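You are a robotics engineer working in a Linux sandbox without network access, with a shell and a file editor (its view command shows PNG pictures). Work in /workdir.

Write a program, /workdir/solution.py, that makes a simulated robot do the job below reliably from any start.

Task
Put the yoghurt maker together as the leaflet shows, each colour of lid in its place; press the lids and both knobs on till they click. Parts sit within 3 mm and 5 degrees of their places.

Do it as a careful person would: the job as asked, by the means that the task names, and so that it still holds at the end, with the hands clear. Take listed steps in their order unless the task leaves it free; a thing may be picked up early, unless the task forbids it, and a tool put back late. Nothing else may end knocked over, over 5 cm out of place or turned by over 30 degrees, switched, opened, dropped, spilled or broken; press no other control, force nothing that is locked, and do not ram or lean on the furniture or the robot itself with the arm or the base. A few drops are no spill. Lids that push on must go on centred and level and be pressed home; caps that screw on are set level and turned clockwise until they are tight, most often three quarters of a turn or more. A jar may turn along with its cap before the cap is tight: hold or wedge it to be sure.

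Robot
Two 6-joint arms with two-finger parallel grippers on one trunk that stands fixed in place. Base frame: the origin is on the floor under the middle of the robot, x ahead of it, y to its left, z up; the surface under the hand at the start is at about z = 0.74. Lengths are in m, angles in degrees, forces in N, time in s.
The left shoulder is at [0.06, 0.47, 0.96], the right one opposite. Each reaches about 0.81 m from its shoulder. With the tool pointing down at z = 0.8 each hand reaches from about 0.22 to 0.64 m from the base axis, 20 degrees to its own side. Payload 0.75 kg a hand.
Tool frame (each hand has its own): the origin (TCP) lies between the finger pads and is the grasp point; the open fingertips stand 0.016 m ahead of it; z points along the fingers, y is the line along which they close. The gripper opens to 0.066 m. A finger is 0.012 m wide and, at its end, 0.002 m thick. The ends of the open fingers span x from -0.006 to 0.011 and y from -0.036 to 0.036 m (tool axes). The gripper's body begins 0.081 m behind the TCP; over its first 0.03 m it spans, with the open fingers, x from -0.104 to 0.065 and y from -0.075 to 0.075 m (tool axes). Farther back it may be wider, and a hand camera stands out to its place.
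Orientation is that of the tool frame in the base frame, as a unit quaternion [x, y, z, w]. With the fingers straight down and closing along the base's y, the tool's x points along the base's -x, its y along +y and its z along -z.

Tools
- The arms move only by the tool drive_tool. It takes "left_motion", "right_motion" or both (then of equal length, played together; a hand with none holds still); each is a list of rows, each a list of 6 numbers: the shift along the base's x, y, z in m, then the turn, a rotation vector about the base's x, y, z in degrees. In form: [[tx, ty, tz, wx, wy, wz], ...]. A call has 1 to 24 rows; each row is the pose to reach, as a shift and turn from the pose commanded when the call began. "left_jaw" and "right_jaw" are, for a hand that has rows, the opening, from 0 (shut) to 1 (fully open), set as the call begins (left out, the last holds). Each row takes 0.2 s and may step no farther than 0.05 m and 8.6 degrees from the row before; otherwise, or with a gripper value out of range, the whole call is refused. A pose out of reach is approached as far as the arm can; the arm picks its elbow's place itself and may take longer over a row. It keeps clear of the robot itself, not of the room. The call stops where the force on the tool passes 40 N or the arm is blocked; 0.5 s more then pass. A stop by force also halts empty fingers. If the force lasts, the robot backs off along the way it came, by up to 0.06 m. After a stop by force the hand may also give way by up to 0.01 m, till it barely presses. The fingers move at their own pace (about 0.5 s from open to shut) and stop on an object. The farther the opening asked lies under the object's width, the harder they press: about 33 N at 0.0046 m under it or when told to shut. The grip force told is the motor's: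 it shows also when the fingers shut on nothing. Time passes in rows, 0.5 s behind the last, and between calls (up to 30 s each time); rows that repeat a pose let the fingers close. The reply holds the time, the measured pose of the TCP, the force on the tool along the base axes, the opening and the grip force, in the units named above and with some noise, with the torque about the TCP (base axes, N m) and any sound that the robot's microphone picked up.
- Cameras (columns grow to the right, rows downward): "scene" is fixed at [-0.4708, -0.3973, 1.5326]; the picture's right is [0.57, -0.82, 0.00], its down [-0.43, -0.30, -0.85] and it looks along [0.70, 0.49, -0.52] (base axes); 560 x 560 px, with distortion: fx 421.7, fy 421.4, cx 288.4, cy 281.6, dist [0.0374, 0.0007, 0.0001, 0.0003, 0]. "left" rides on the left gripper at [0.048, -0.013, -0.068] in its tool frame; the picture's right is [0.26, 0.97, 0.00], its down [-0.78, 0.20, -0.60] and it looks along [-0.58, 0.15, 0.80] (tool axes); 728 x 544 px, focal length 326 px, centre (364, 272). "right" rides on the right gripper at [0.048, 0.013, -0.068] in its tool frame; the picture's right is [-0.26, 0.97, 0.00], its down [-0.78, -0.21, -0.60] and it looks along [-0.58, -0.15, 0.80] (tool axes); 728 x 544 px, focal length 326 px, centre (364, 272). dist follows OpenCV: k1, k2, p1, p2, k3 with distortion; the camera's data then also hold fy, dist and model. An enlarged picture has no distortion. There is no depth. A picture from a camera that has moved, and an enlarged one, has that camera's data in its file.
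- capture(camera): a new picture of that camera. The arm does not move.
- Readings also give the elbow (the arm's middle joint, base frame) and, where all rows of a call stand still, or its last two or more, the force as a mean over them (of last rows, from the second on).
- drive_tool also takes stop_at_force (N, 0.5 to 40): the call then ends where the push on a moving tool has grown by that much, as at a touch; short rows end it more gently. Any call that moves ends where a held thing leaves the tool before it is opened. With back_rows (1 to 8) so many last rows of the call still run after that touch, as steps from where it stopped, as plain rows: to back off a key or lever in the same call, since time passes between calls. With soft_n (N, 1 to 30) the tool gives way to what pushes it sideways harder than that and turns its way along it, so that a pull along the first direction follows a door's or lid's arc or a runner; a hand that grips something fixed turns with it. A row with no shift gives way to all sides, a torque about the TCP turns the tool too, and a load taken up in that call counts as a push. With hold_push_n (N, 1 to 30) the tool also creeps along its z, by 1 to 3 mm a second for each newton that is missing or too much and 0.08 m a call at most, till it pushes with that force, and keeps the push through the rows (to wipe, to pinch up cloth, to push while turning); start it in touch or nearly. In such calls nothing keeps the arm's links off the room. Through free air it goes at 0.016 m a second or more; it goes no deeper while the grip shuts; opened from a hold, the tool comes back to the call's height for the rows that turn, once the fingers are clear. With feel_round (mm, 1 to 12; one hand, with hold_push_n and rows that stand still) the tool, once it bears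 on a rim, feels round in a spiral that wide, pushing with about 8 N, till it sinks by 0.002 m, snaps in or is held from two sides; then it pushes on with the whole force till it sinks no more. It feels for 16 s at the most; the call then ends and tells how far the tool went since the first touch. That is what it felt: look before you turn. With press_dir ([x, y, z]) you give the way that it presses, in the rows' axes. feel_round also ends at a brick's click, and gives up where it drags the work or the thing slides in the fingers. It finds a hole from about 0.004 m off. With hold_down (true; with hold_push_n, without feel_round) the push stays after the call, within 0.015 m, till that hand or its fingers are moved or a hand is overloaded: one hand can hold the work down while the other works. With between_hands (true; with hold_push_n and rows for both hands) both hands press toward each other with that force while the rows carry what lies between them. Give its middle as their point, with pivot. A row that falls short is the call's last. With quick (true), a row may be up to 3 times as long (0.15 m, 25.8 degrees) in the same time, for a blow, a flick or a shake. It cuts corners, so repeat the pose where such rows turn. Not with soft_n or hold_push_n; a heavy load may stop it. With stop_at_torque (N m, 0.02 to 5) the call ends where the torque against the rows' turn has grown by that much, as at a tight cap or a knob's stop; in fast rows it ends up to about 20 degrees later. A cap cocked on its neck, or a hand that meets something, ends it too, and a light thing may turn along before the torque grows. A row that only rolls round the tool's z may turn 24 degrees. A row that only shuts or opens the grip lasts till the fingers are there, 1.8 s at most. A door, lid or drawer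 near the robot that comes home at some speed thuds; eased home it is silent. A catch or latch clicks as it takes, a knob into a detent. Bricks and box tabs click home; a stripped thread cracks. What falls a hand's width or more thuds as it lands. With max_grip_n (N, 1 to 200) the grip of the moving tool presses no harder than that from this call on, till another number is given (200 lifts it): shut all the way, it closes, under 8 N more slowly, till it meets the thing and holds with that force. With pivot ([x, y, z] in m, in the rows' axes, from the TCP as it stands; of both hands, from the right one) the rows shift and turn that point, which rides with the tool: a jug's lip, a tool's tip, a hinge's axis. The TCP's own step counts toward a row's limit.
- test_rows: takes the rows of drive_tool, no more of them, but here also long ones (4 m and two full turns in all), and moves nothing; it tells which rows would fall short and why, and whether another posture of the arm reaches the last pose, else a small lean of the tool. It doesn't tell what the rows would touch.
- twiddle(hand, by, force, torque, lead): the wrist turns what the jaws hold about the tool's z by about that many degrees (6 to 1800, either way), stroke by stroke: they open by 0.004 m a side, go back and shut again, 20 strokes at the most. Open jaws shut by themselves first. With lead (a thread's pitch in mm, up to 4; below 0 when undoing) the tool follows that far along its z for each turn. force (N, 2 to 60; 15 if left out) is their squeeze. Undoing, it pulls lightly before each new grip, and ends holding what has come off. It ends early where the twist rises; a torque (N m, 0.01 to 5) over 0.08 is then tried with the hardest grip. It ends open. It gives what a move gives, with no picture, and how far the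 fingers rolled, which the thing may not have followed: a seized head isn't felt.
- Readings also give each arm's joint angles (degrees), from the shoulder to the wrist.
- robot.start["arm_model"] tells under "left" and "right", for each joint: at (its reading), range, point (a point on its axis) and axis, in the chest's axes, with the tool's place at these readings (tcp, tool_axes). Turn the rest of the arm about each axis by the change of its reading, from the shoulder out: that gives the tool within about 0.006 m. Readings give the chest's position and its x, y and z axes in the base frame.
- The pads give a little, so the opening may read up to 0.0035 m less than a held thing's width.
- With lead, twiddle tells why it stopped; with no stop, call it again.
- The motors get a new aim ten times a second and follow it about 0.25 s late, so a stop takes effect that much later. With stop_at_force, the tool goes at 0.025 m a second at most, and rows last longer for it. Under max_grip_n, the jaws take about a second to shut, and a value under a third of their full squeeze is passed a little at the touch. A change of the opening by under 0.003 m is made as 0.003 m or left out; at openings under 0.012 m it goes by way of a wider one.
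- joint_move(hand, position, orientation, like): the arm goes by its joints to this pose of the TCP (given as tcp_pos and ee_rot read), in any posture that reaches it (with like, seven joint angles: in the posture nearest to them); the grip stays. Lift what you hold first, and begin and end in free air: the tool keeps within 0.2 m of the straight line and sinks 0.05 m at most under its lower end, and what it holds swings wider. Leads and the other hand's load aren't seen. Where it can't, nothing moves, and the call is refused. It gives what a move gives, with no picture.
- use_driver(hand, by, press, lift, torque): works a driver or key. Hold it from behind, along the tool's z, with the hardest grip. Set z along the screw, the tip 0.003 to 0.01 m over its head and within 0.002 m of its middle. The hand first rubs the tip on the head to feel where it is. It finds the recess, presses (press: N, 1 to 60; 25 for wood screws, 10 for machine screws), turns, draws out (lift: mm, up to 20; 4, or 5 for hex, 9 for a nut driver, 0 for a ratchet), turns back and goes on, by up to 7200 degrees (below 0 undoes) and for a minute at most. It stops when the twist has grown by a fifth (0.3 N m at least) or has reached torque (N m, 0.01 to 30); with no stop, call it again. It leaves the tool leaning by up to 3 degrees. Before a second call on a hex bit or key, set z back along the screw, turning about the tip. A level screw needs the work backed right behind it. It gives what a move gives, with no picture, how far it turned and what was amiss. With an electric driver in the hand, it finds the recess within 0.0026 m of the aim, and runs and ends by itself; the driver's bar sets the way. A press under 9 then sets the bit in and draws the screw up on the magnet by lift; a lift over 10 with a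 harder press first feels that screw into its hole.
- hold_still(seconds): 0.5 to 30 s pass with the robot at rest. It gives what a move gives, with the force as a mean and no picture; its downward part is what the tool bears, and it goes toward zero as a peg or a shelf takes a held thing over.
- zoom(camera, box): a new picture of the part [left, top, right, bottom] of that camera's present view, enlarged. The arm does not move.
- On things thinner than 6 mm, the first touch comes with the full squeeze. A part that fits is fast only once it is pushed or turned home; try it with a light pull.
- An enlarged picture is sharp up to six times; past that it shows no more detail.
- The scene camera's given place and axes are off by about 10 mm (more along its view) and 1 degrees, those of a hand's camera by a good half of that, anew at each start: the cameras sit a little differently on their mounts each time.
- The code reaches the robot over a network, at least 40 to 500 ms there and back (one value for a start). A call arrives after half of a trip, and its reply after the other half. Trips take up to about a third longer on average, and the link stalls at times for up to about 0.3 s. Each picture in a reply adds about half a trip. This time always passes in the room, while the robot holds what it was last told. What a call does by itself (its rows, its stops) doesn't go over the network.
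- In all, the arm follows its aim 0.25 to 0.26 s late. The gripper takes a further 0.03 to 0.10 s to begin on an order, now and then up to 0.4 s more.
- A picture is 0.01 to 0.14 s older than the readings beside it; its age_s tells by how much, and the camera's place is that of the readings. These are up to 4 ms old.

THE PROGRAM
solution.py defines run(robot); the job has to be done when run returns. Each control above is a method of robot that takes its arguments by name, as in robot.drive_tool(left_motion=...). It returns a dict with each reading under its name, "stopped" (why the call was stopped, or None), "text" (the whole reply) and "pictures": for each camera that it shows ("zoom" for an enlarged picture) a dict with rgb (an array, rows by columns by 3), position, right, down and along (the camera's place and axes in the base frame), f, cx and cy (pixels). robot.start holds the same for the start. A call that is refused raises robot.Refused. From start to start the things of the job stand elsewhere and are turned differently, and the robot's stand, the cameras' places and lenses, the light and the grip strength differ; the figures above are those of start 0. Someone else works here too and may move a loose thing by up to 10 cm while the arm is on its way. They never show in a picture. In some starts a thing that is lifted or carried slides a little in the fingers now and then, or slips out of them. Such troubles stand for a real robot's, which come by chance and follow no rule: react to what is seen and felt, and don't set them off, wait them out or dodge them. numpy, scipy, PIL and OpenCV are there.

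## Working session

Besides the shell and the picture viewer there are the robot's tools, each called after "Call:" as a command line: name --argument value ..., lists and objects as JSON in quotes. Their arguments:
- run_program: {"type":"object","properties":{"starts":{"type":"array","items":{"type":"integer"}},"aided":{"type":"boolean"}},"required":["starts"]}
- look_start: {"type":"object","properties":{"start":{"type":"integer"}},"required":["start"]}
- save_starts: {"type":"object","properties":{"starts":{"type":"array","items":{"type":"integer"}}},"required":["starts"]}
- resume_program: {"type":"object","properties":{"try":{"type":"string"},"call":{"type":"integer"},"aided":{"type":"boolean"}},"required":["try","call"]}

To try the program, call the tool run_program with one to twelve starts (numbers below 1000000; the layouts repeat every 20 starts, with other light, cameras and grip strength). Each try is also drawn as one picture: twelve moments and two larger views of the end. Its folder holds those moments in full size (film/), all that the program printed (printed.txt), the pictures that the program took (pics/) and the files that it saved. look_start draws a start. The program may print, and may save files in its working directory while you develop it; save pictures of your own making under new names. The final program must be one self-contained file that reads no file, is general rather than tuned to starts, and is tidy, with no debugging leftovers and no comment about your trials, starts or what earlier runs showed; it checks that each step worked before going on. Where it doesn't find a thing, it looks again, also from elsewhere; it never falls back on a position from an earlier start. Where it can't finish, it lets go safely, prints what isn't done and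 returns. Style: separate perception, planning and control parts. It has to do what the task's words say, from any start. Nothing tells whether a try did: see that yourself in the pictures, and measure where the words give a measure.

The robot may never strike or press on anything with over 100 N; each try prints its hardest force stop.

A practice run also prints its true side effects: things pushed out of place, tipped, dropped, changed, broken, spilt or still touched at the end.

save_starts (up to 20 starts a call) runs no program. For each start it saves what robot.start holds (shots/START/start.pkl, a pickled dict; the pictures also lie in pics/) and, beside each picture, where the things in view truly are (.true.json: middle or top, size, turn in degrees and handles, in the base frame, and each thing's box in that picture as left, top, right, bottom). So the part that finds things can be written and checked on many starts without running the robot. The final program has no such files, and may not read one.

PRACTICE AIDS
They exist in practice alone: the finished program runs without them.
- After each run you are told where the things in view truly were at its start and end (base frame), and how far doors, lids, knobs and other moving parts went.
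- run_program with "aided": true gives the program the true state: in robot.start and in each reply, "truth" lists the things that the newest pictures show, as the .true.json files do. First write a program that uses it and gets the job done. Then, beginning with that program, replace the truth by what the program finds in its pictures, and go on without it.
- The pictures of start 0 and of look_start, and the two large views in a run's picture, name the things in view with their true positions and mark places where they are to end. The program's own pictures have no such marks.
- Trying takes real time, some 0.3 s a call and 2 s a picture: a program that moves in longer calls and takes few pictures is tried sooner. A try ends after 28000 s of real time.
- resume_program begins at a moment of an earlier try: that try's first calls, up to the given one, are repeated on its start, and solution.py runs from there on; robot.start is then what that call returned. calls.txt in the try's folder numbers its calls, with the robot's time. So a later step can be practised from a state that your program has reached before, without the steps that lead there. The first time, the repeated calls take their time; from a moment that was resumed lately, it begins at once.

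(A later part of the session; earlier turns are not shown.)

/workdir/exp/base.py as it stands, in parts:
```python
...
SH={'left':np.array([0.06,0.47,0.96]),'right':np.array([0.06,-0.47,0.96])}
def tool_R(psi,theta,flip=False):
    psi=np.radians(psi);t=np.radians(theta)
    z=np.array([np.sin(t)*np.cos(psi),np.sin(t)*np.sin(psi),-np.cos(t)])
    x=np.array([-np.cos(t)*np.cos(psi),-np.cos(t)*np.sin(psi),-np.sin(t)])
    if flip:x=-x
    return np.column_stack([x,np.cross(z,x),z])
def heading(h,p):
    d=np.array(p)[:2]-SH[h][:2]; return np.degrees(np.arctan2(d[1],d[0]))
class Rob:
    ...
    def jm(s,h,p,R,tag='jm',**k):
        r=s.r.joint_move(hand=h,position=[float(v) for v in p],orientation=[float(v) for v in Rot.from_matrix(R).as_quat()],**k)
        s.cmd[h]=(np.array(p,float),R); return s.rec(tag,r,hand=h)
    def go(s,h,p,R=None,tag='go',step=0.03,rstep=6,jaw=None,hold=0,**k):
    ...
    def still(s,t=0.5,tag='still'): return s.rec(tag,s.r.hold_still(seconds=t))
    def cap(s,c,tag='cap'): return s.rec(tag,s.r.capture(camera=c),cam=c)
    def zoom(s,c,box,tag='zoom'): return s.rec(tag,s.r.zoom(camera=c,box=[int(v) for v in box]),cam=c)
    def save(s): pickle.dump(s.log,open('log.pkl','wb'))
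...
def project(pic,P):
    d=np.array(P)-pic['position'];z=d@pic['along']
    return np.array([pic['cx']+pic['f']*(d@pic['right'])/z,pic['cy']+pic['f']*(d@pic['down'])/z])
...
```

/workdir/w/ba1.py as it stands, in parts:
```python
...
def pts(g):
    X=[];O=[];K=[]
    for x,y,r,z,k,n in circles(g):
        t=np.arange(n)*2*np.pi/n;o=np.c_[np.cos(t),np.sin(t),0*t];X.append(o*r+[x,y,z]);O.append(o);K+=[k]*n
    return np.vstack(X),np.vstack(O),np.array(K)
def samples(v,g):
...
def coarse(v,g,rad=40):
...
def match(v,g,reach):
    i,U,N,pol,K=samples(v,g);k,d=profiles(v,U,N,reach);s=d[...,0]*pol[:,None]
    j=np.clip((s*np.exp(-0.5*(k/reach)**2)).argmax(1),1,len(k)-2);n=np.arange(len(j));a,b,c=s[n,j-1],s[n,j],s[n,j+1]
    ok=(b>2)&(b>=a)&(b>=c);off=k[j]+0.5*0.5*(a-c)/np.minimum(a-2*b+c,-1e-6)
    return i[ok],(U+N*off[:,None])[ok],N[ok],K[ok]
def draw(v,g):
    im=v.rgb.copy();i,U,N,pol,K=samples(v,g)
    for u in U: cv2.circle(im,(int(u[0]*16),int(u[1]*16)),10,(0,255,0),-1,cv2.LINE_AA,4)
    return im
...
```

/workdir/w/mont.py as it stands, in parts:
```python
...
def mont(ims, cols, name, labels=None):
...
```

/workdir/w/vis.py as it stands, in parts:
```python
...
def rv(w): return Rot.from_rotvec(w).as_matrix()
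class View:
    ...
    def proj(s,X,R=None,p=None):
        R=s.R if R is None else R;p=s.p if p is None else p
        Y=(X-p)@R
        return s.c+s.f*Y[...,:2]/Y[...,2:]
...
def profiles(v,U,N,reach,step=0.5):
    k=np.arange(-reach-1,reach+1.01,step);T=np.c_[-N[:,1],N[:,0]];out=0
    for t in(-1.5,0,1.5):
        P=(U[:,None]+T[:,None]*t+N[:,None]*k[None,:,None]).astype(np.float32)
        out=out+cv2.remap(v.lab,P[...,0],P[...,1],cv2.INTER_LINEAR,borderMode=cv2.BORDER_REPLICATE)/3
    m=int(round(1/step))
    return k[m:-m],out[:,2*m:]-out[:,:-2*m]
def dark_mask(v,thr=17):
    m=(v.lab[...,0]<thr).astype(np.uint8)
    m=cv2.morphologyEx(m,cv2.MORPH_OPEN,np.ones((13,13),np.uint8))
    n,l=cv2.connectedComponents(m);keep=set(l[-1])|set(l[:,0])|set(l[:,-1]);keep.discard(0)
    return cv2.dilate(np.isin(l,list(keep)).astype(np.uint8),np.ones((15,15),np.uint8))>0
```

View /workdir/w/a.png

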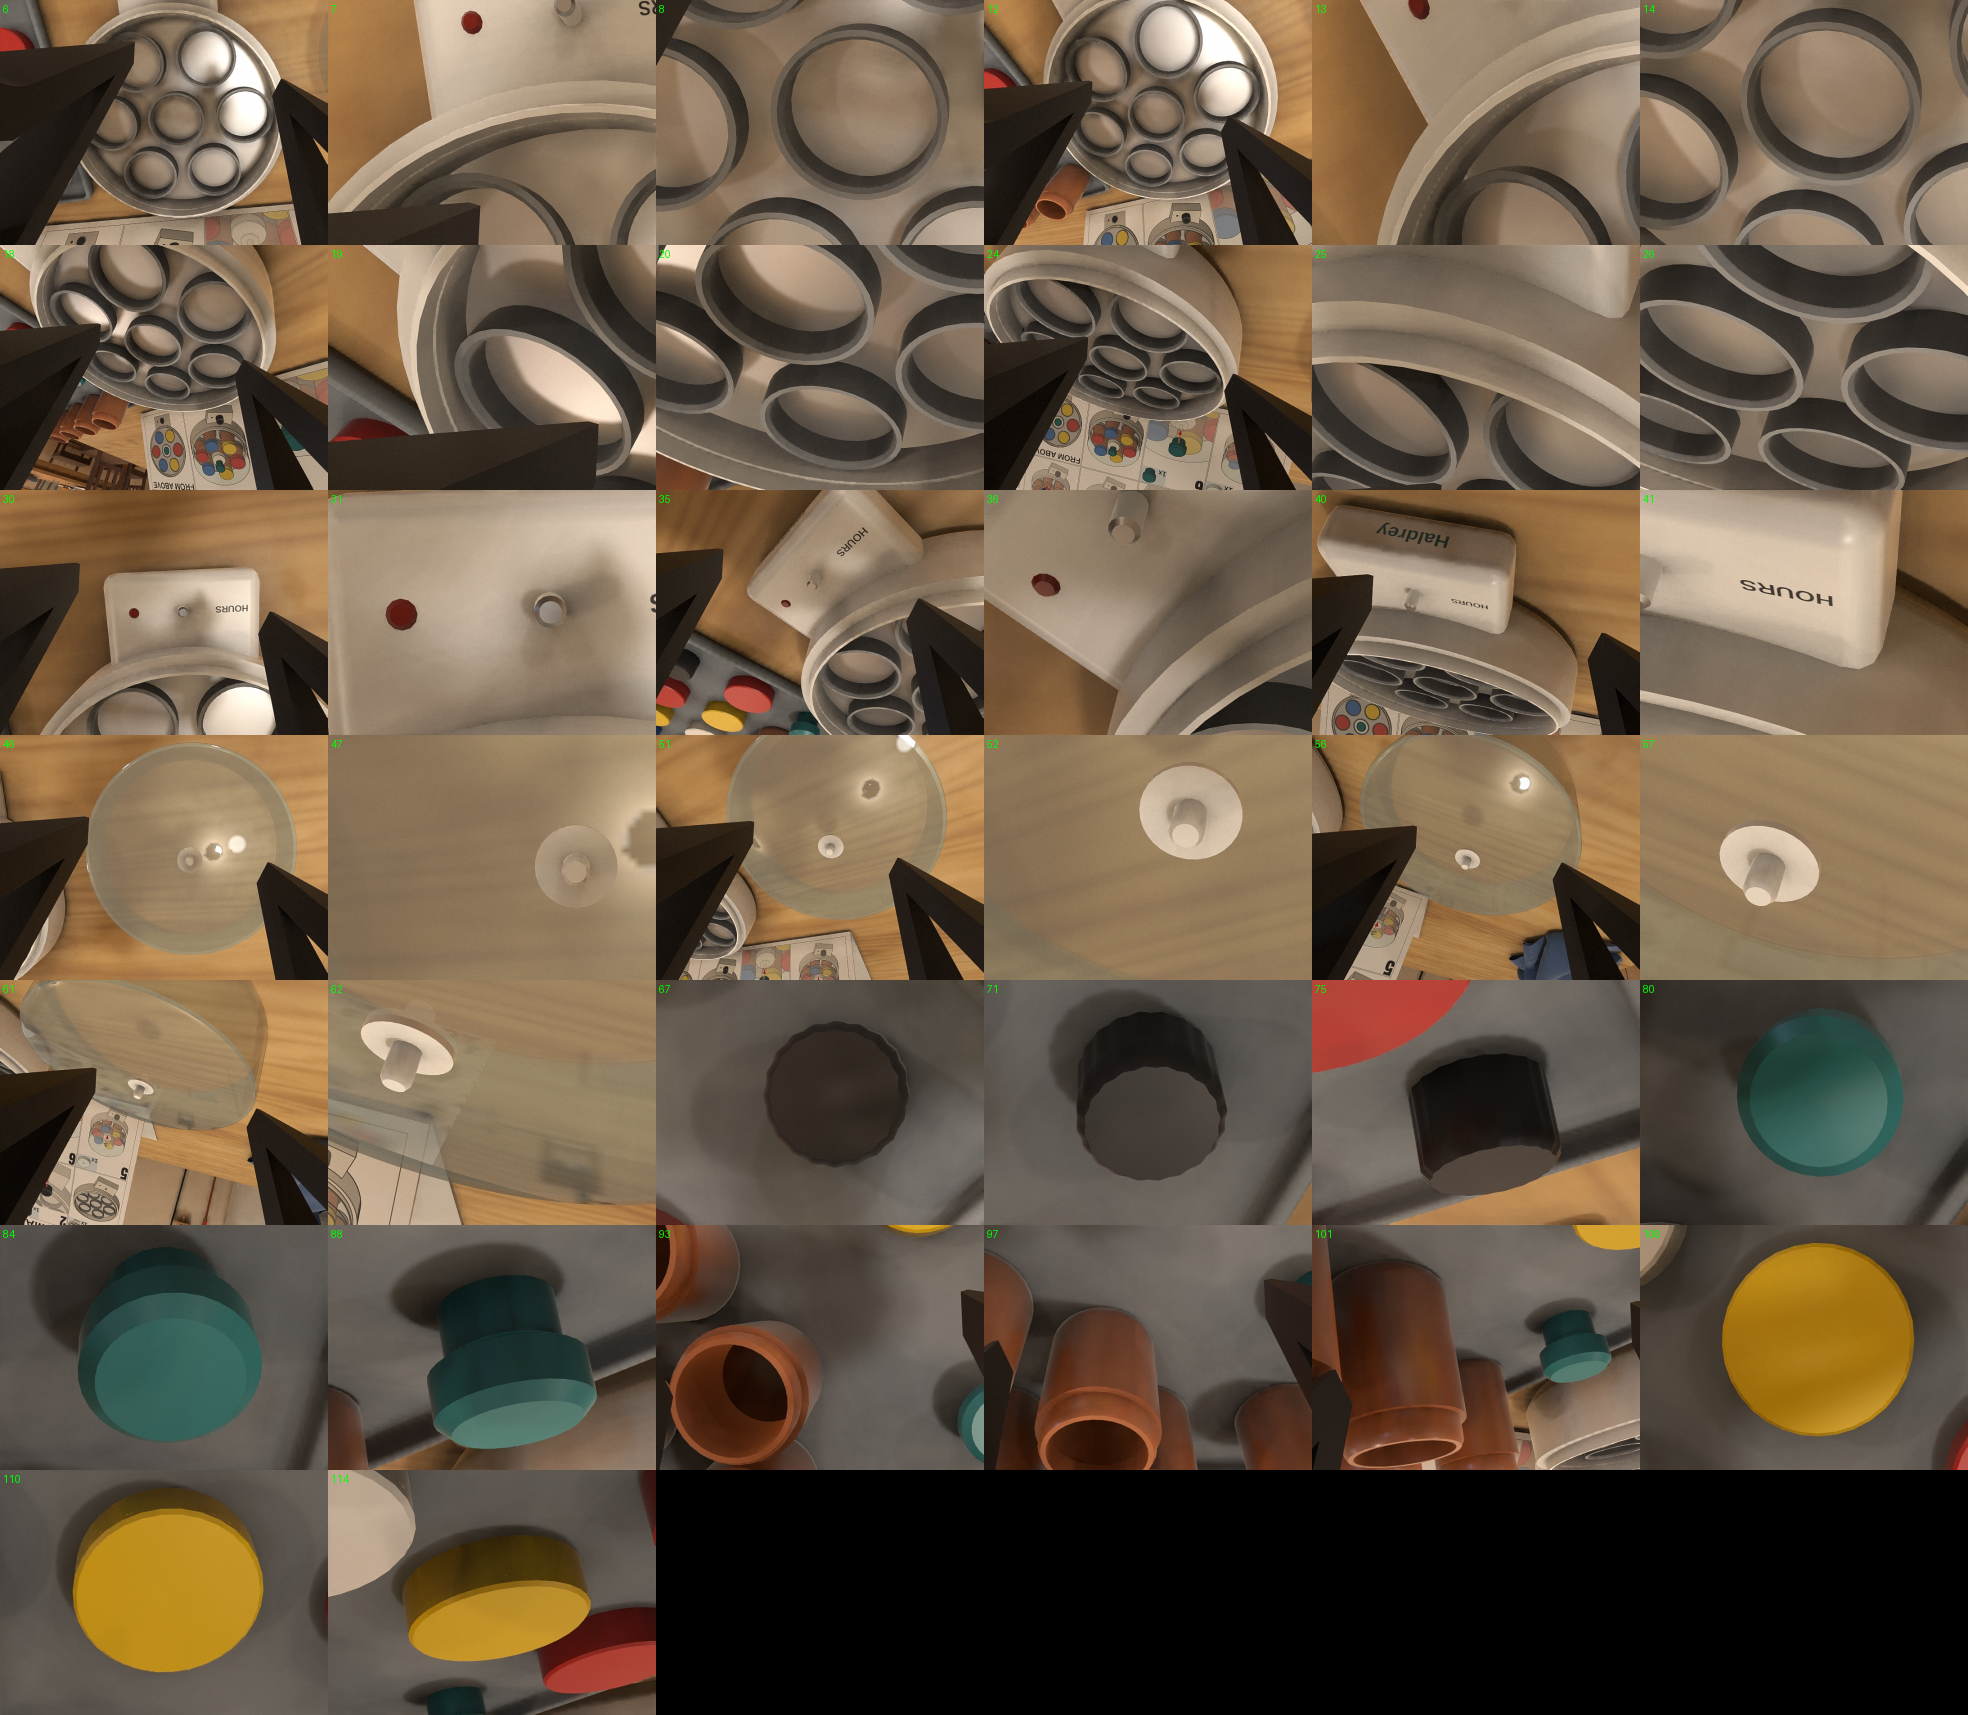

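```bash
cd /workdir; cat > w/ba2.py <<'E'
import pickle,sys; sys.path.insert(0,'w')
from ba1 import *
import ba1
from scipy.sparse import lil_matrix
L=pickle.load(open('runs/006_start8/log.pkl','rb'))
a=np.radians(-94+90);C=np.array([0.416+0.022*np.cos(a),0.067+0.022*np.sin(a),0.74]);RM=rv([0,0,a])
G=dict(s=0.063,ri=0.0238,ro=0.0263,zf=0.025,zr=0.037,li=0.0955,lo=0.0975,zs=0.048)
V=[]
for n,e in enumerate(L[:42]):
    if e['tag'] in('cap','zoom'):
        v=View(list(e['r']['pictures'].values())[0]);v.block=dark_mask(v,12) if v.f<700 else v.block;v.R=RM.T@v.R;v.p=RM.T@(v.p-C);v.R0=v.R;v.p0=v.p;v.e=e;v.n=n
        if e['tag']=='zoom': v.R=V[-1].R;v.p=V[-1].p;v.g=V[-1].g
        else: print(coarse(v,G));v.g=len(set(w.g for w in V))
        V.append(v)
ng=V[-1].g+1
free=['s','ri','ro','zf','zr','li']
def run(U,reaches,free,pw=0.0):
  for reach in reaches:
    M=[match(v,G,reach*(v.f/325)**0.5) for v in U];nf=len(free)
    def res(x):
        g=dict(G);g.update(zip(free,x[:nf]));X=pts(g)[0];out=[]
        for n,(v,(i,E,N,K)) in enumerate(zip(U,M)):
            y=x[nf+6*v.g:nf+6+6*v.g];out.append(np.sum((v.proj(X[i],rv(y[:3])@v.R,v.p+y[3:])-E)*N,1)/(v.f/325)**0.5)
        return np.concatenate(out)
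    r=least_squares(res,np.r_[[G[n] for n in free],np.zeros(6*ng)],loss='cauchy',f_scale=reach/5,x_scale=np.r_[[1e-3]*nf,[3e-3]*6*ng],max_nfev=10)
    G.update({n:x for n,x in zip(free,r.x)})
    for v in V:y=r.x[nf+6*v.g:nf+6+6*v.g];v.R=rv(y[:3])@v.R;v.p=v.p+y[3:]
    print(reach,{k:round(float(x)*1000,2) for k,x in G.items()},np.median(np.abs(r.fun)),len(r.fun))
run([v for v in V if v.f<700],[5,4,3],['zf','zr','li'])
run(V,[3,2,2,1.5,1.5],['ri','ro','zf','zr','li','lo'])
for v in V:
    if v.f<330:print(v.n,v.p*1000,(v.p-v.p0)*1000,Rot.from_matrix(v.R@v.R0.T).as_rotvec(degrees=True))
mont([draw(v,G) for v in V if v.n in(13,20,25,35)],2,'w/a.png')
pickle.dump((G,[(v.n,v.R,v.p,v.R0,v.p0) for v in V]),open('w/ba2.pkl','wb'))
E
time python3 w/ba2.py
```

```text
0.19857750237635327
0.13996731008653457
0.1437890143718174
0.1619301121492283
0.17980796711826652
0.19613415786656044
0.18181862506042334
5 {'s': 63.0, 'ri': 23.8, 'ro': 26.3, 'zf': 27.29, 'zr': 38.09, 'li': 95.07, 'lo': 97.5, 'zs': 48.0} 1.5400661632800436 4908
4 {'s': 63.0, 'ri': 23.8, 'ro': 26.3, 'zf': 28.26, 'zr': 38.95, 'li': 94.9, 'lo': 97.5, 'zs': 48.0} 1.1738890446286203 4635
3 {'s': 63.0, 'ri': 23.8, 'ro': 26.3, 'zf': 28.77, 'zr': 39.46, 'li': 94.81, 'lo': 97.5, 'zs': 48.0} 0.8151081350970668 3928Traceback (most recent call last):
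  File "/workdir/w/ba2.py", line 30, in <module>
    run(V,[3,2,2,1.5,1.5],['ri','ro','zf','zr','li','lo'])
    ~~~^^^^^^^^^^^^^^^^^^^^^^^^^^^^^^^^^^^^^^^^^^^^^^^^^^^
  File "/workdir/w/ba2.py", line 19, in run
    M=[match(v,G,reach*(v.f/325)**0.5) for v in U];nf=len(free)
       ~~~~~^^^^^^^^^^^^^^^^^^^^^^^^^^
  File "/workdir/w/ba1.py", line 46, in match
    i,U,N,pol,K=samples(v,g);k,d=profiles(v,U,N,reach);s=d[...,0]*pol[:,None]
                                 ~~~~~~~~^^^^^^^^^^^^^
  File "/workdir/w/vis.py", line 37, in profiles
    out=out+cv2.remap(v.lab,P[...,0],P[...,1],cv2.INTER_LINEAR,borderMode=cv2.BORDER_REPLICATE)/3
            ~~~~~~~~~^^^^^^^^^^^^^^^^^^^^^^^^^^^^^^^^^^^^^^^^^^^^^^^^^^^^^^^^^^^^^^^^^^^^^^^^^^
cv2.error: OpenCV(4.12.0) /io/opencv/modules/imgproc/src/imgwarp.cpp:1703: error: (-215:Assertion failed) !_map1.empty() in function 'remap'


real	0m4.536s
user	0m6.180s
sys	0m0.494s
```

View /workdir/w/a.png

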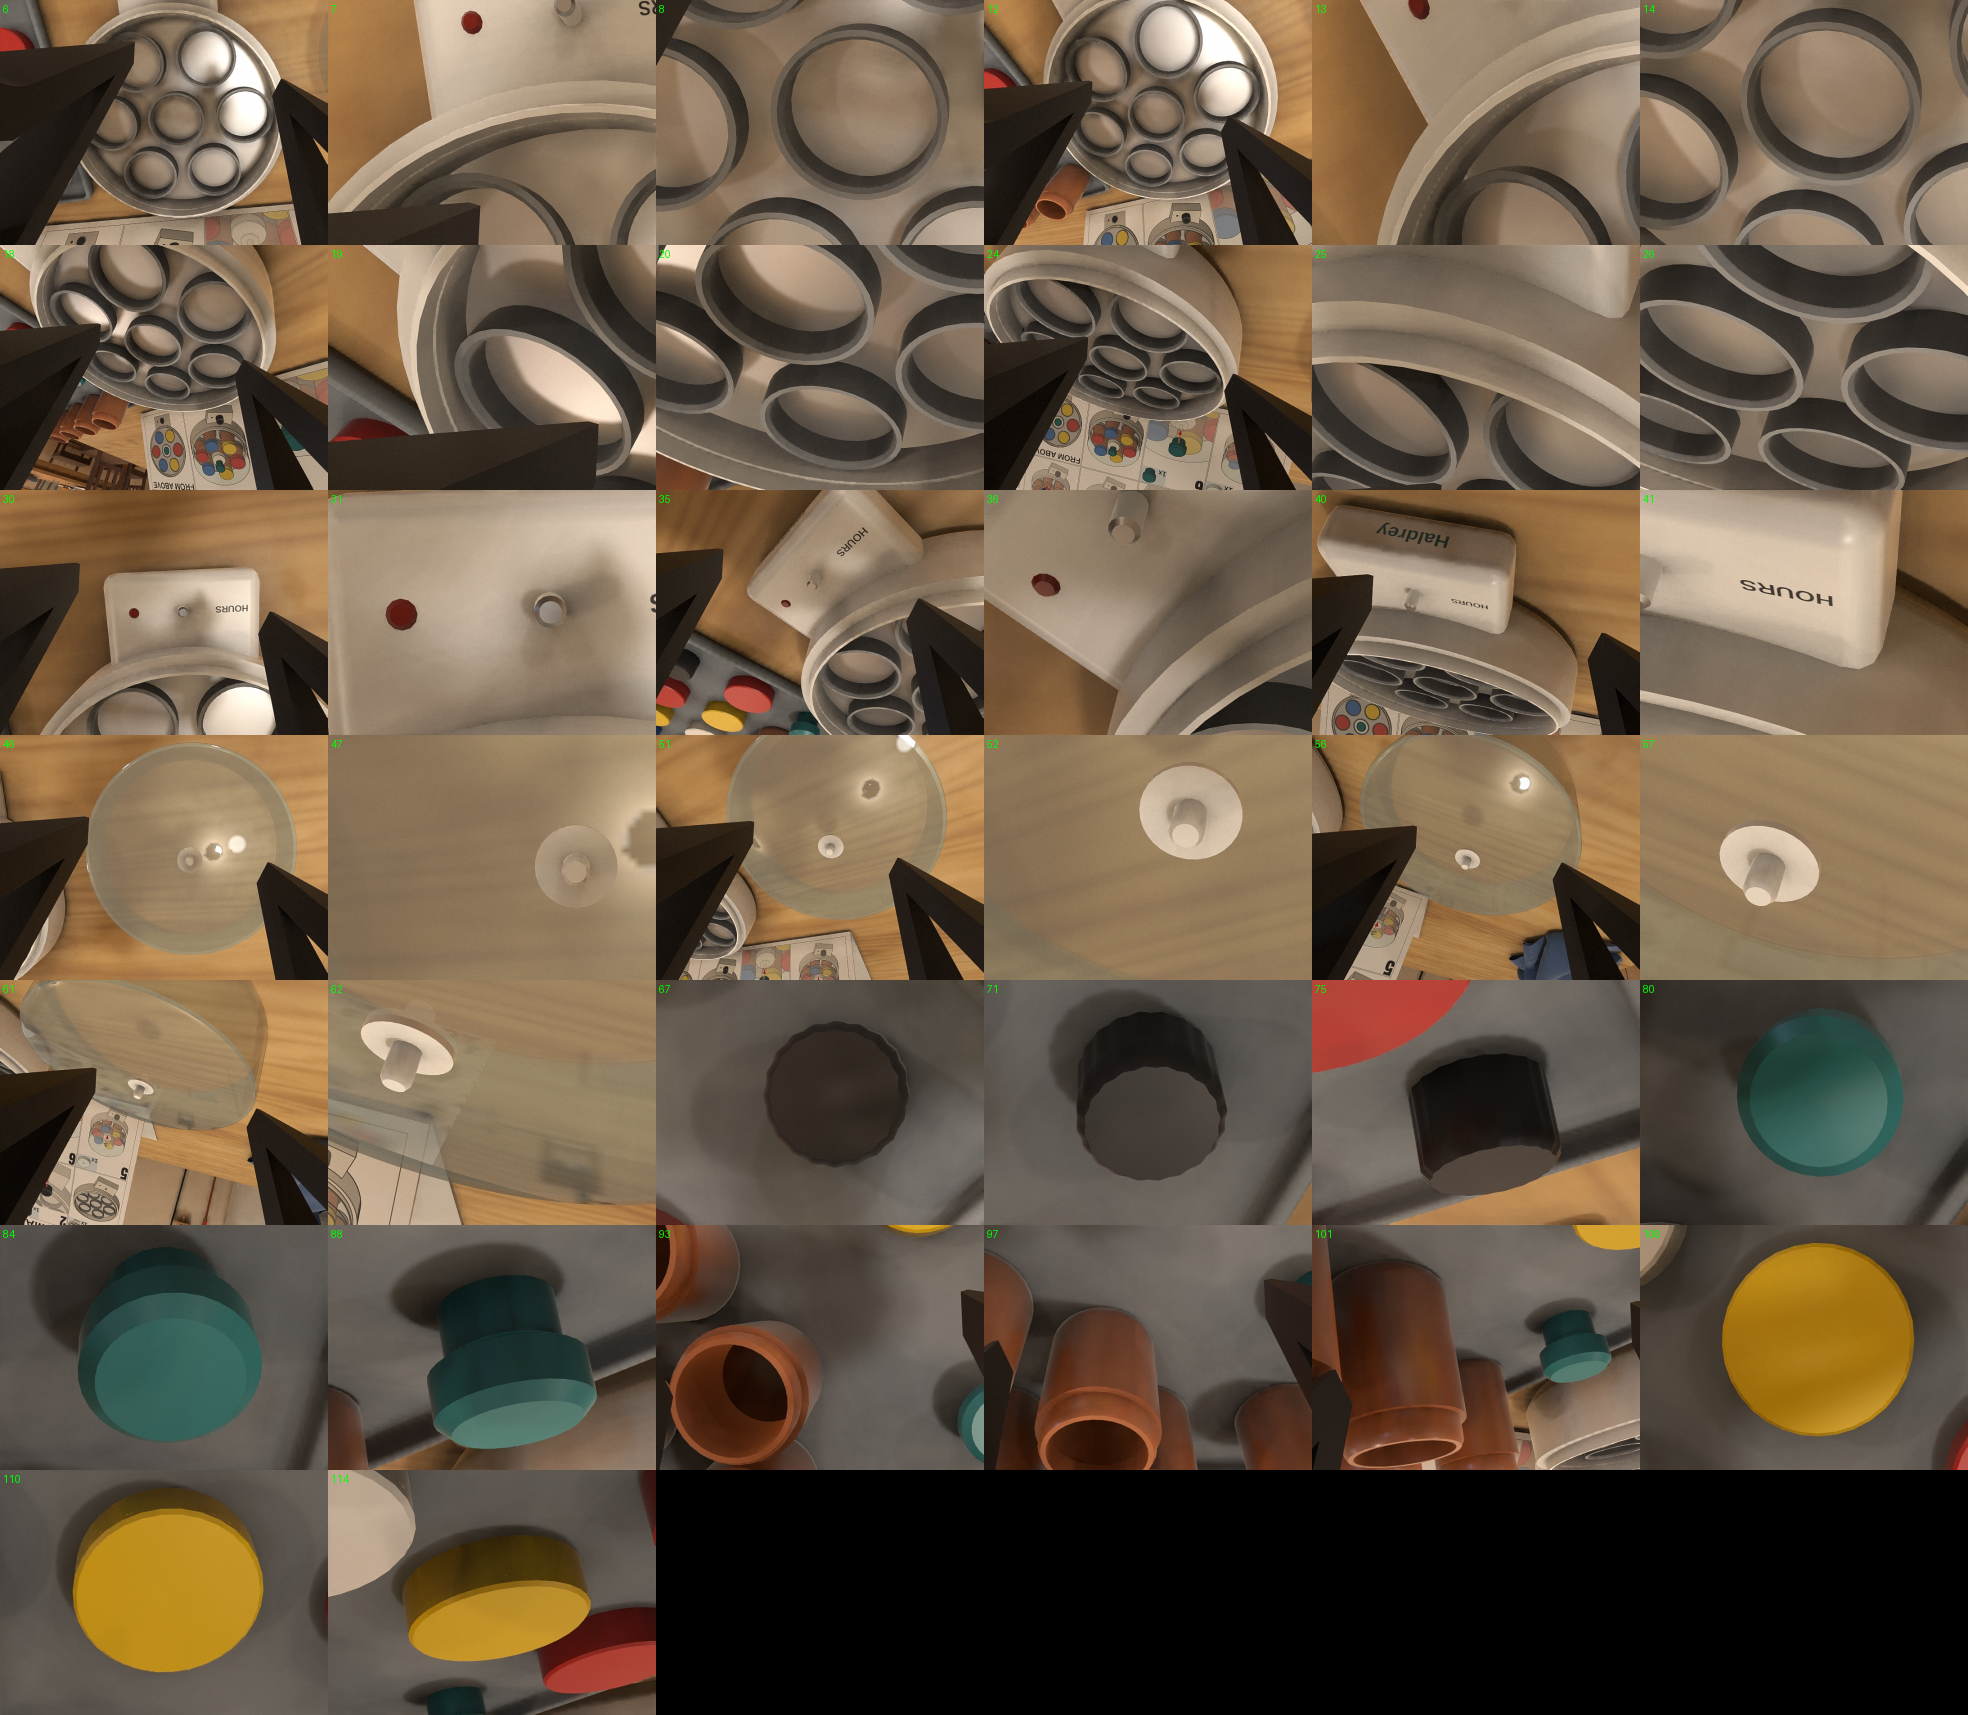

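```bash
cd /workdir; rm -f w/a.png; cat > w/ba2.py <<'E'
import pickle,sys; sys.path.insert(0,'w')
from ba1 import *
def cem(v,g,seed=0):
    rng=np.random.default_rng(seed);R0,p0=v.R,v.p;piv=np.array([0,0,0.04]);X0=pts(g)[0]
    # params: turn about camera (3), turn about pivot (3), range (1)
    def pose(x):
        Rb=Rot.from_rotvec(x[:,3:6]).as_matrix();Ra=Rot.from_rotvec(x[:,:3]).as_matrix()
        return Rb@Ra@R0,piv+(Rb@(p0-piv))*(1+x[:,6:7])
    best=None
    for trial in range(3):
      mu=np.zeros(7);Cv=np.diag(np.r_[[0.06]*3,[0.04]*3,0.04])**2
      for it,blur in enumerate([5,5,4,4,3,3,2,2,1.5,1.5,1,1,1]):
        R,p=pose(mu[None]);v.R,v.p=R[0],p[0]
        i,U,N,pol,K=samples(v,g);sel=np.flatnonzero(np.ones(len(i),bool) if blur<2 else (K=='ib')|(K=='ob')|((K=='it')&(pol<0))|((K=='ot')&(pol>0))|(K=='li'))[::2]
        Lb=cv2.GaussianBlur(v.lab[...,0],(0,0),blur)
        gx=cv2.Sobel(Lb,cv2.CV_32F,1,0)/8*~v.block;gy=cv2.Sobel(Lb,cv2.CV_32F,0,1)/8*~v.block
        m=np.hypot(gx,gy)+2/blur;gx/=m;gy/=m
        x=rng.multivariate_normal(mu,Cv,3000 if it==0 else 500);R,p=pose(x)
        Y=np.einsum('knj,kji->kni',X0[i[sel]][None]-p[:,None],R);u=v.c+v.f*Y[...,:2]/Y[...,2:]
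        px=np.clip(u[...,0].round().astype(int),0,v.w-1);py=np.clip(u[...,1].round().astype(int),0,v.h-1)
        S=((gx[py,px]*N[sel,0]+gy[py,px]*N[sel,1])*pol[sel]).mean(1)
        top=np.argsort(-S)[:25];mu=x[top].mean(0);Cv=0.7*np.cov(x[top].T)+0.3*Cv
      if best is None or S.max()>best[0]:best=(S.max(),x[S.argmax()])
    R,p=pose(best[1][None]);v.R,v.p=R[0],p[0];return best[0]
if __name__=='__main__':
  L=pickle.load(open('runs/006_start8/log.pkl','rb'))
  a=np.radians(-94+90);C=np.array([0.416+0.022*np.cos(a),0.067+0.022*np.sin(a),0.74]);RM=rv([0,0,a])
  G=dict(s=0.064,ri=0.0245,ro=0.027,zf=0.025,zr=0.038,li=0.0945,lo=0.097,zs=0.048)
  V=[]
  for n,e in enumerate(L[:37]):
    if e['tag'] in('cap','zoom'):
        v=View(list(e['r']['pictures'].values())[0]);v.block=dark_mask(v,12) if v.f<700 else v.block;v.R=RM.T@v.R;v.p=RM.T@(v.p-C);v.R0=v.R;v.p0=v.p;v.e=e;v.n=n
        if e['tag']=='zoom': v.R=V[-1].R;v.p=V[-1].p;v.g=V[-1].g
        else: print(cem(v,G));v.g=len(set(w.g for w in V))
        if len(samples(v,G)[0])>5:V.append(v)
  ng=V[-1].g+1
  def run(U,reaches,free,pw=0.0):
   for reach in reaches:
    M=[match(v,G,reach*(v.f/325)**0.7) for v in U];nf=len(free)
    def res(x):
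        g=dict(G);g.update(zip(free,x[:nf]));X=pts(g)[0];out=[]
        for n,(v,(i,E,N,K)) in enumerate(zip(U,M)):
            y=x[nf+6*v.g:nf+6+6*v.g];out.append(np.sum((v.proj(X[i],rv(y[:3])@v.R,v.p+y[3:])-E)*N,1)/(v.f/325)**0.5)
        return np.concatenate(out)
    r=least_squares(res,np.r_[[G[n] for n in free],np.zeros(6*ng)],loss='cauchy',f_scale=reach/5,x_scale=np.r_[[1e-3]*nf,[3e-3]*6*ng],max_nfev=10)
    G.update({n:x for n,x in zip(free,r.x)})
    for v in V:y=r.x[nf+6*v.g:nf+6+6*v.g];v.R=rv(y[:3])@v.R;v.p=v.p+y[3:]
    print(reach,{k:round(float(x)*1000,2) for k,x in G.items()},np.median(np.abs(r.fun)),len(r.fun))
  run([v for v in V if v.f<700],[4,3,3],['zf','zr','li'])
  run(V,[3,2,2,1.5,1.5,1,1],['ri','ro','zf','zr','li','lo'])
  for v in V:
    if v.f<330:print(v.n,v.p*1000,(v.p-v.p0)*1000,Rot.from_matrix(v.R@v.R0.T).as_rotvec(degrees=True))
  mont([draw(v,G) for v in V if v.n in(12,13,20,25)],2,'w/a.png')
  pickle.dump((G,[(v.n,v.R,v.p,v.R0,v.p0) for v in V]),open('w/ba2.pkl','wb'))
E
time python3 w/ba2.py
```

```text
0.41698500232992575
0.4313166246837429
0.4304474335095889
0.40753471544642544
0.4709832626008562
0.40304695986774575
4 {'s': 64.0, 'ri': 24.5, 'ro': 27.0, 'zf': 27.39, 'zr': 39.12, 'li': 95.01, 'lo': 97.0, 'zs': 48.0} 0.8828891335441773 6078
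3 {'s': 64.0, 'ri': 24.5, 'ro': 27.0, 'zf': 28.23, 'zr': 39.31, 'li': 95.16, 'lo': 97.0, 'zs': 48.0} 0.6340831592955812 5529
3 {'s': 64.0, 'ri': 24.5, 'ro': 27.0, 'zf': 29.09, 'zr': 39.49, 'li': 95.2, 'lo': 97.0, 'zs': 48.0} 0.6092430765941849 5734
3 {'s': 64.0, 'ri': 24.3, 'ro': 26.43, 'zf': 29.49, 'zr': 39.75, 'li': 94.13, 'lo': 95.83, 'zs': 48.0} 0.6070719378437417 7191
2 {'s': 64.0, 'ri': 24.1, 'ro': 26.27, 'zf': 29.72, 'zr': 39.77, 'li': 93.6, 'lo': 95.26, 'zs': 48.0} 0.4402998795435895 6090
2 {'s': 64.0, 'ri': 23.53, 'ro': 26.31, 'zf': 30.28, 'zr': 39.99, 'li': 92.66, 'lo': 94.3, 'zs': 48.0} 0.25772022226369823 6532
1.5 {'s': 64.0, 'ri': 23.35, 'ro': 26.45, 'zf': 30.55, 'zr': 40.19, 'li': 92.44, 'lo': 94.06, 'zs': 48.0} 0.15260016185958067 6303
1.5 {'s': 64.0, 'ri': 23.33, 'ro': 26.49, 'zf': 30.61, 'zr': 40.25, 'li': 92.41, 'lo': 94.02, 'zs': 48.0} 0.1302310902663252 6717
1 {'s': 64.0, 'ri': 23.33, 'ro': 26.51, 'zf': 30.63, 'zr': 40.26, 'li': 92.4, 'lo': 94.01, 'zs': 48.0} 0.11248755266729601 5845
1 {'s': 64.0, 'ri': 23.33, 'ro': 26.51, 'zf': 30.63, 'zr': 40.26, 'li': 92.41, 'lo': 94.01, 'zs': 48.0} 0.11242486308359328 5812
5 [-58.6096  40.75   238.2529] [ 7.1987  6.3221 10.4529] [-6.4335  3.887   5.1738]
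11 [-71.1507  57.3045 209.6306] [2.9289 3.5063 8.1306] [-6.3068  3.8964  6.5446]
17 [-76.9838 128.3107 172.2872] [2.4196 4.1124 7.3872] [-5.9547  2.7669  8.7896]
23 [-163.124    66.1559  136.9226] [2.8215 7.454  6.3226] [-4.9251  4.7571  9.019 ]
29 [-137.2793   -1.7827  191.8619] [ 9.2013  1.4084 12.9619] [-5.331   4.5416  6.908 ]
34 [-161.346    84.4059  156.4865] [2.0908 1.3698 7.0865] [-4.9031  3.628   9.0858]
real	0m13.819s
user	0m18.917s
sys	0m0.398s
```

View /workdir/w/a.png

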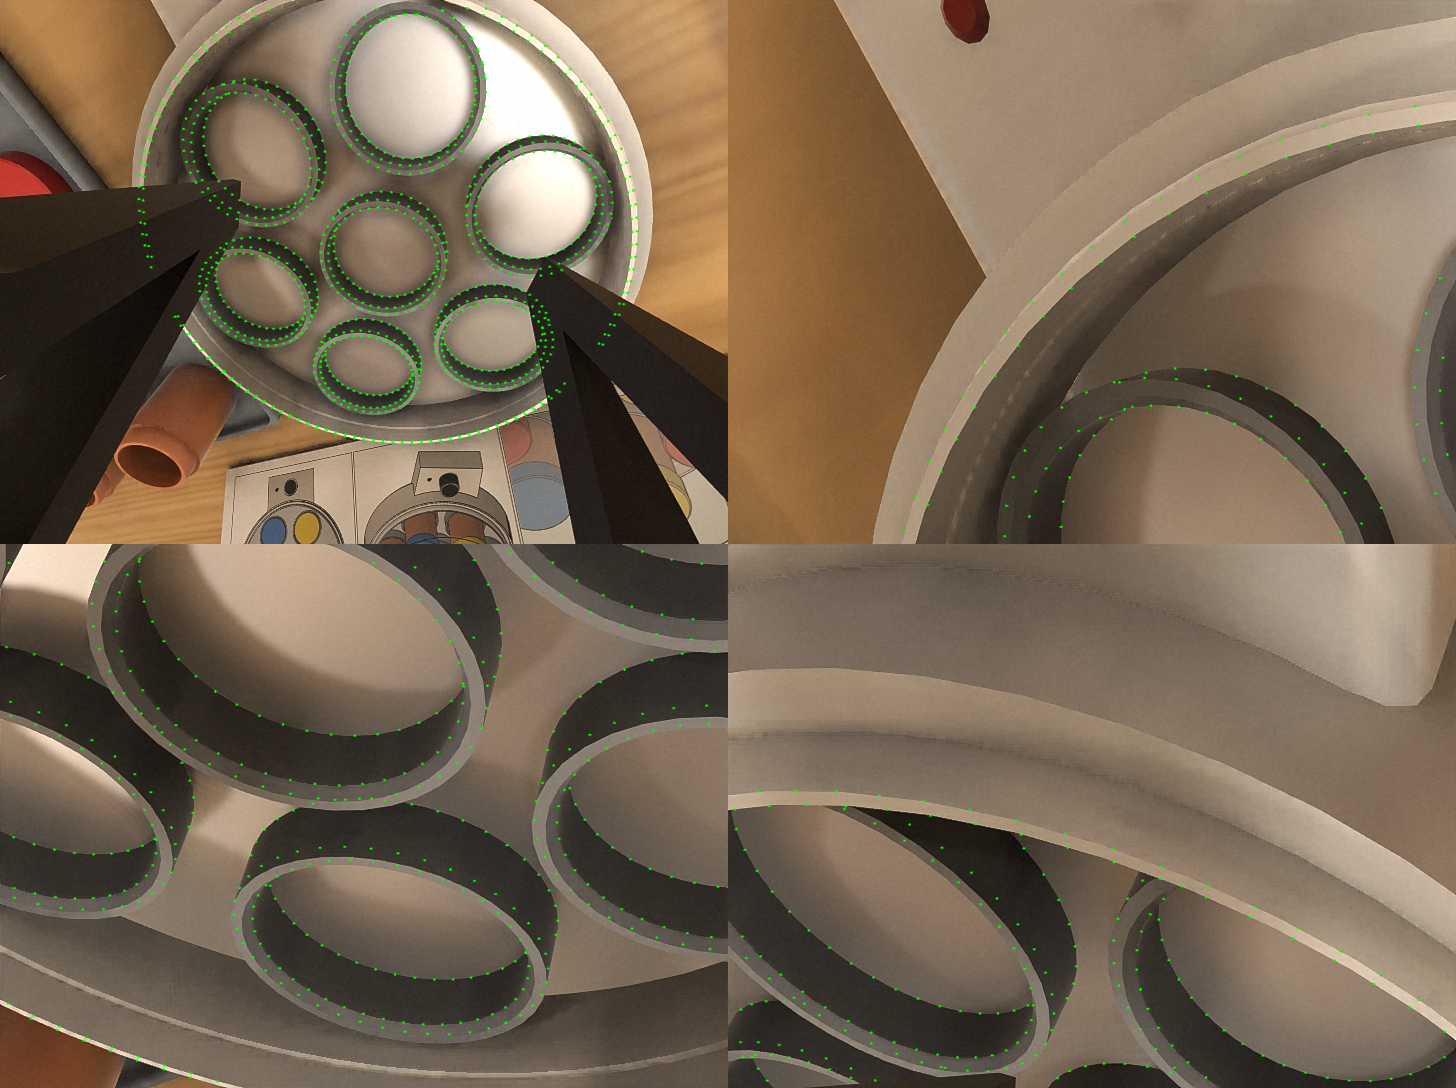

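```bash
cd /workdir; rm -f w/a.png; cat > w/prof.py <<'E'
import pickle,sys; sys.path.insert(0,'w')
from vis import *; from mont import mont
def accum(V,centres,rr,zz,n=90):
    A=np.zeros((len(zz),len(rr)));W=A.copy()+1e-6
    t=np.arange(n)*2*np.pi/n;O=np.c_[np.cos(t),np.sin(t),0*t]
    for v in V:
        gx=cv2.Sobel(v.lab,cv2.CV_32F,1,0)/8;gy=cv2.Sobel(v.lab,cv2.CV_32F,0,1)/8
        for c in centres:
            X=np.array(c)+O[None,None]*rr[None,:,None,None]+zz[:,None,None,None]*np.array([0,0,1.])
            U=v.proj(X);T=v.proj(X+1e-4*np.cross([0,0,1],O))-U;T/=np.linalg.norm(T,axis=-1,keepdims=True)
            U=U.reshape(len(zz),-1,2).astype(np.float32);T=T.reshape(U.shape)
            a=cv2.remap(gx,U[...,0],U[...,1],cv2.INTER_LINEAR);b=cv2.remap(gy,U[...,0],U[...,1],cv2.INTER_LINEAR)
            gn=np.linalg.norm(-a*T[...,1:]+b*T[...,:1],axis=-1);gt=np.linalg.norm(a*T[...,:1]+b*T[...,1:],axis=-1)
            s=np.maximum(gn-3*gt,0);s=s/(s+0.7)
            ok=(U>0).all(-1)&(U<[v.w,v.h]).all(-1)
            A+=(s*ok).reshape(len(zz),len(rr),n).sum(-1);W+=ok.reshape(len(zz),len(rr),n).sum(-1)
    return A/W
def show(A,rr,zz,sc=4):
    im=cv2.applyColorMap((255*np.clip(A/A.max(),0,1)).astype(np.uint8)[::-1],cv2.COLORMAP_INFERNO)[...,::-1].copy()
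    im=cv2.resize(im,None,fx=sc,fy=sc,interpolation=cv2.INTER_NEAREST)
    from scipy.ndimage import maximum_filter,gaussian_filter
    B=gaussian_filter(A,0.7)
    pk=np.argwhere((B==maximum_filter(B,7))&(B>0.45*B.max()))
    pk=sorted(pk,key=lambda p:-B[tuple(p)])[:12]
    print([(round(float(rr[j])*1000,2),round(float(zz[i])*1000,2),round(float(B[i,j]),2)) for i,j in pk])
    for k,(i,j) in enumerate(pk):cv2.putText(im,str(k),(j*sc+5,(len(zz)-i)*sc),0,0.4,(0,255,0))
    return im
if __name__=='__main__':
    L=pickle.load(open('runs/006_start8/log.pkl','rb'));G,P=pickle.load(open('w/ba2.pkl','rb'))
    V=[]
    for n,R,p,_,_ in P:
        v=View(list(L[n]['r']['pictures'].values())[0]);v.R=R;v.p=p;v.n=n;V.append(v)
    Z=[v for v in V if v.f>400]
    s=0.064;cs=[(0,0,0)]+[(s*np.cos(t),s*np.sin(t),0) for t in np.radians(30+60*np.arange(6))]
    rr=np.arange(0.021,0.029,0.0001);zz=np.arange(0.028,0.045,0.0001)
    a=show(accum([v for v in V if v.f>900],cs,rr,zz,40),rr,zz,3)
    rr=np.arange(0.088,0.104,0.0002);zz=np.arange(-0.002,0.06,0.0002)
    b=show(accum(Z,cs[:1],rr,zz,120),rr,zz,2)
    mont([a,b],2,'w/a.png')
E
time python3 w/prof.py
```

```text
[(26.6, 42.2, 0.72), (24.6, 42.2, 0.67), (23.3, 40.4, 0.54), (23.3, 30.7, 0.38), (26.5, 30.6, 0.36)]
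[(92.4, 56.0, 0.7), (94.0, 56.0, 0.54), (101.4, 48.2, 0.5), (92.4, 46.6, 0.37)]
real	0m16.245s
user	0m15.265s
sys	0m2.086s
```

View /workdir/w/a.png

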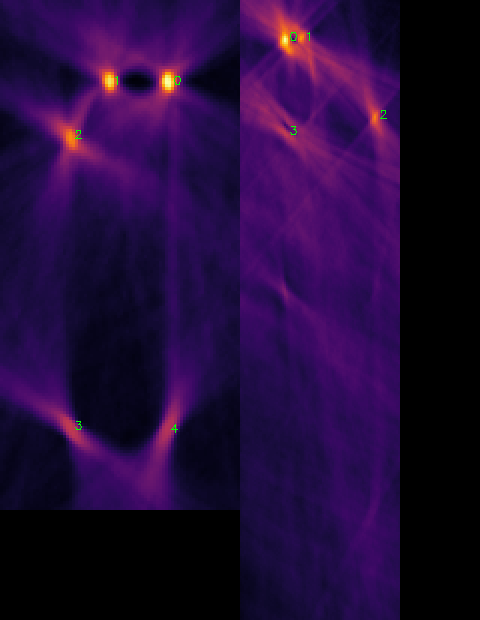

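```bash
cd /workdir
cat > exp/e5.py <<'E'
def run(robot):
    b=Rob(robot);rng=np.random.default_rng(1)
    T=robot.start['truth']
    T=T if isinstance(T,list) else T['things']
    mk=[t for t in T if t['name']=='yoghurt maker'][0]
    a=np.radians(mk['yaw']);f=np.array([-np.sin(a),np.cos(a),0]);C=np.array(mk['centre'])+0.022*f;C[2]=0.78
    try:
        b.jm('right',[0.3,-0.35,1.0],tool_R(0,0))
        b.jm('left',[0.3,0.25,1.0],tool_R(-40,0))
        for h in ['left','right']:
            for i in range(22):
                th=rng.uniform(-10,35) if h=='left' else rng.uniform(5,40)
                R=tool_R(heading(h,C)+rng.uniform(-25,25),th)@Rot.from_euler('x',rng.uniform(-8,8),degrees=True).as_matrix()
                lk=R@np.array([-0.3,0,0.95])
                p=C-lk*rng.uniform(0.15,0.26)-R@np.array([0.048,0,-0.068])
                p[2]=max(p[2],0.85)
                while np.linalg.norm(p-0.2*R[:,2]-SH[h])>0.59:
                    p[:2]-=0.005*np.array([np.cos(np.radians(heading(h,p))),np.sin(np.radians(heading(h,p)))])
                b.go(h,p,R);b.still(0.5);b.cap(h)
                if i%4==0:
                    for dz in [0.01,-0.02]:
                        b.go(h,b.cmd[h][0]+[0,0,dz]);b.still(0.5);b.cap(h)
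            b.go(h,b.cmd[h][0]+[0,0,0.08])
            b.go(h,[0.3,0.35 if h=='left' else -0.35,1.0],tool_R(0,0))
        b.go('right',[0.30,-0.17,0.93],tool_R(85,45))
        for psi in [0,-45,-90]:
            b.go('left',[0.30,0.12,0.92],tool_R(psi,0));b.still(0.5)
            pic=b.cap('right','hand')['pictures']['right']
            u=project(pic,b.last['left_tcp_pos']);b.zoom('right',[u[0]-90,u[1]-60,u[0]+90,u[1]+110],'hand')
    finally:
        b.save()
E
cat exp/base.py exp/e5.py > solution.py
```

```text
(no output)
```

Call:
run_program --starts '[8]' --aided true

```text
start 8: the program ran to its end; ended at 204 s after 223 calls; force stops 0; side effects: none; picture: runs/007_start8/film.png
truly, at the start (base frame, m): yoghurt maker middle [0.416, 0.067, 0.768], turned -94.0 degrees; stoneware jar middle [0.49, -0.24, 0.777], turned 180.0 degrees; stoneware jar middle [0.49, -0.31, 0.777], turned 180.0 degrees; stoneware jar middle [0.42, -0.24, 0.777], turned 180.0 degrees; stoneware jar middle [0.42, -0.31, 0.777], turned 180.0 degrees; stoneware jar middle [0.49, -0.17, 0.777], turned 180.0 degrees; stoneware jar middle [0.42, -0.17, 0.777], turned 180.0 degrees; stoneware jar middle [0.49, -0.1, 0.777], turned 180.0 degrees; yoghurt maker dome middle [0.401, 0.321, 0.775], turned -92.0 degrees; jar lid middle [0.35, -0.24, 0.752], turned 180.0 degrees; jar lid middle [0.28, -0.17, 0.752], turned 180.0 degrees; jar lid middle [0.35, -0.31, 0.752], turned 180.0 degrees; jar lid middle [0.28, -0.24, 0.752], turned 180.0 degrees; jar lid middle [0.35, -0.1, 0.752], turned 180.0 degrees; jar lid middle [0.35, -0.17, 0.752], turned 180.0 degrees; jar lid middle [0.28, -0.31, 0.752], turned 180.0 degrees
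truly, at the end (base frame, m): yoghurt maker middle [0.416, 0.067, 0.768], turned -94.0 degrees; stoneware jar middle [0.49, -0.24, 0.777], turned 180.0 degrees; stoneware jar middle [0.49, -0.31, 0.777], turned 180.0 degrees; stoneware jar middle [0.42, -0.31, 0.777], turned 180.0 degrees; stoneware jar middle [0.49, -0.17, 0.777], turned 180.0 degrees; stoneware jar middle [0.42, -0.17, 0.777], turned 180.0 degrees; stoneware jar middle [0.49, -0.1, 0.777], turned 180.0 degrees; yoghurt maker dome middle [0.401, 0.321, 0.775], turned -92.0 degrees; jar lid middle [0.35, -0.24, 0.752], turned 180.0 degrees; jar lid middle [0.28, -0.17, 0.752], turned 180.0 degrees; jar lid middle [0.35, -0.31, 0.752], turned 180.0 degrees; jar lid middle [0.28, -0.24, 0.752], turned 180.0 degrees; jar lid middle [0.35, -0.1, 0.752], turned 180.0 degrees; jar lid middle [0.35, -0.17, 0.752], turned 180.0 degrees; jar lid middle [0.28, -0.31, 0.752], turned 180.0 degrees; dome knob middle [0.42, -0.1, 0.759], turned 180.0 degrees
```

```bash
cd /workdir; rm -f w/a.png; python3 - <<'E'
import pickle,sys,glob; sys.path.insert(0,'w')
from mont import mont
d=sorted(glob.glob('runs/*'))[-1];print(d)
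L=pickle.load(open(d+'/log.pkl','rb'))
Z=[list(e['r']['pictures'].values())[0]['rgb'][::-1,::-1].copy() for i,e in enumerate(L) if e['tag']=='hand']
mont([((z/255)**0.6*255).astype('uint8') for z in Z[::2]+Z[1::2]],3,'w/a.png')
E
```

```text
runs/007_start8
```

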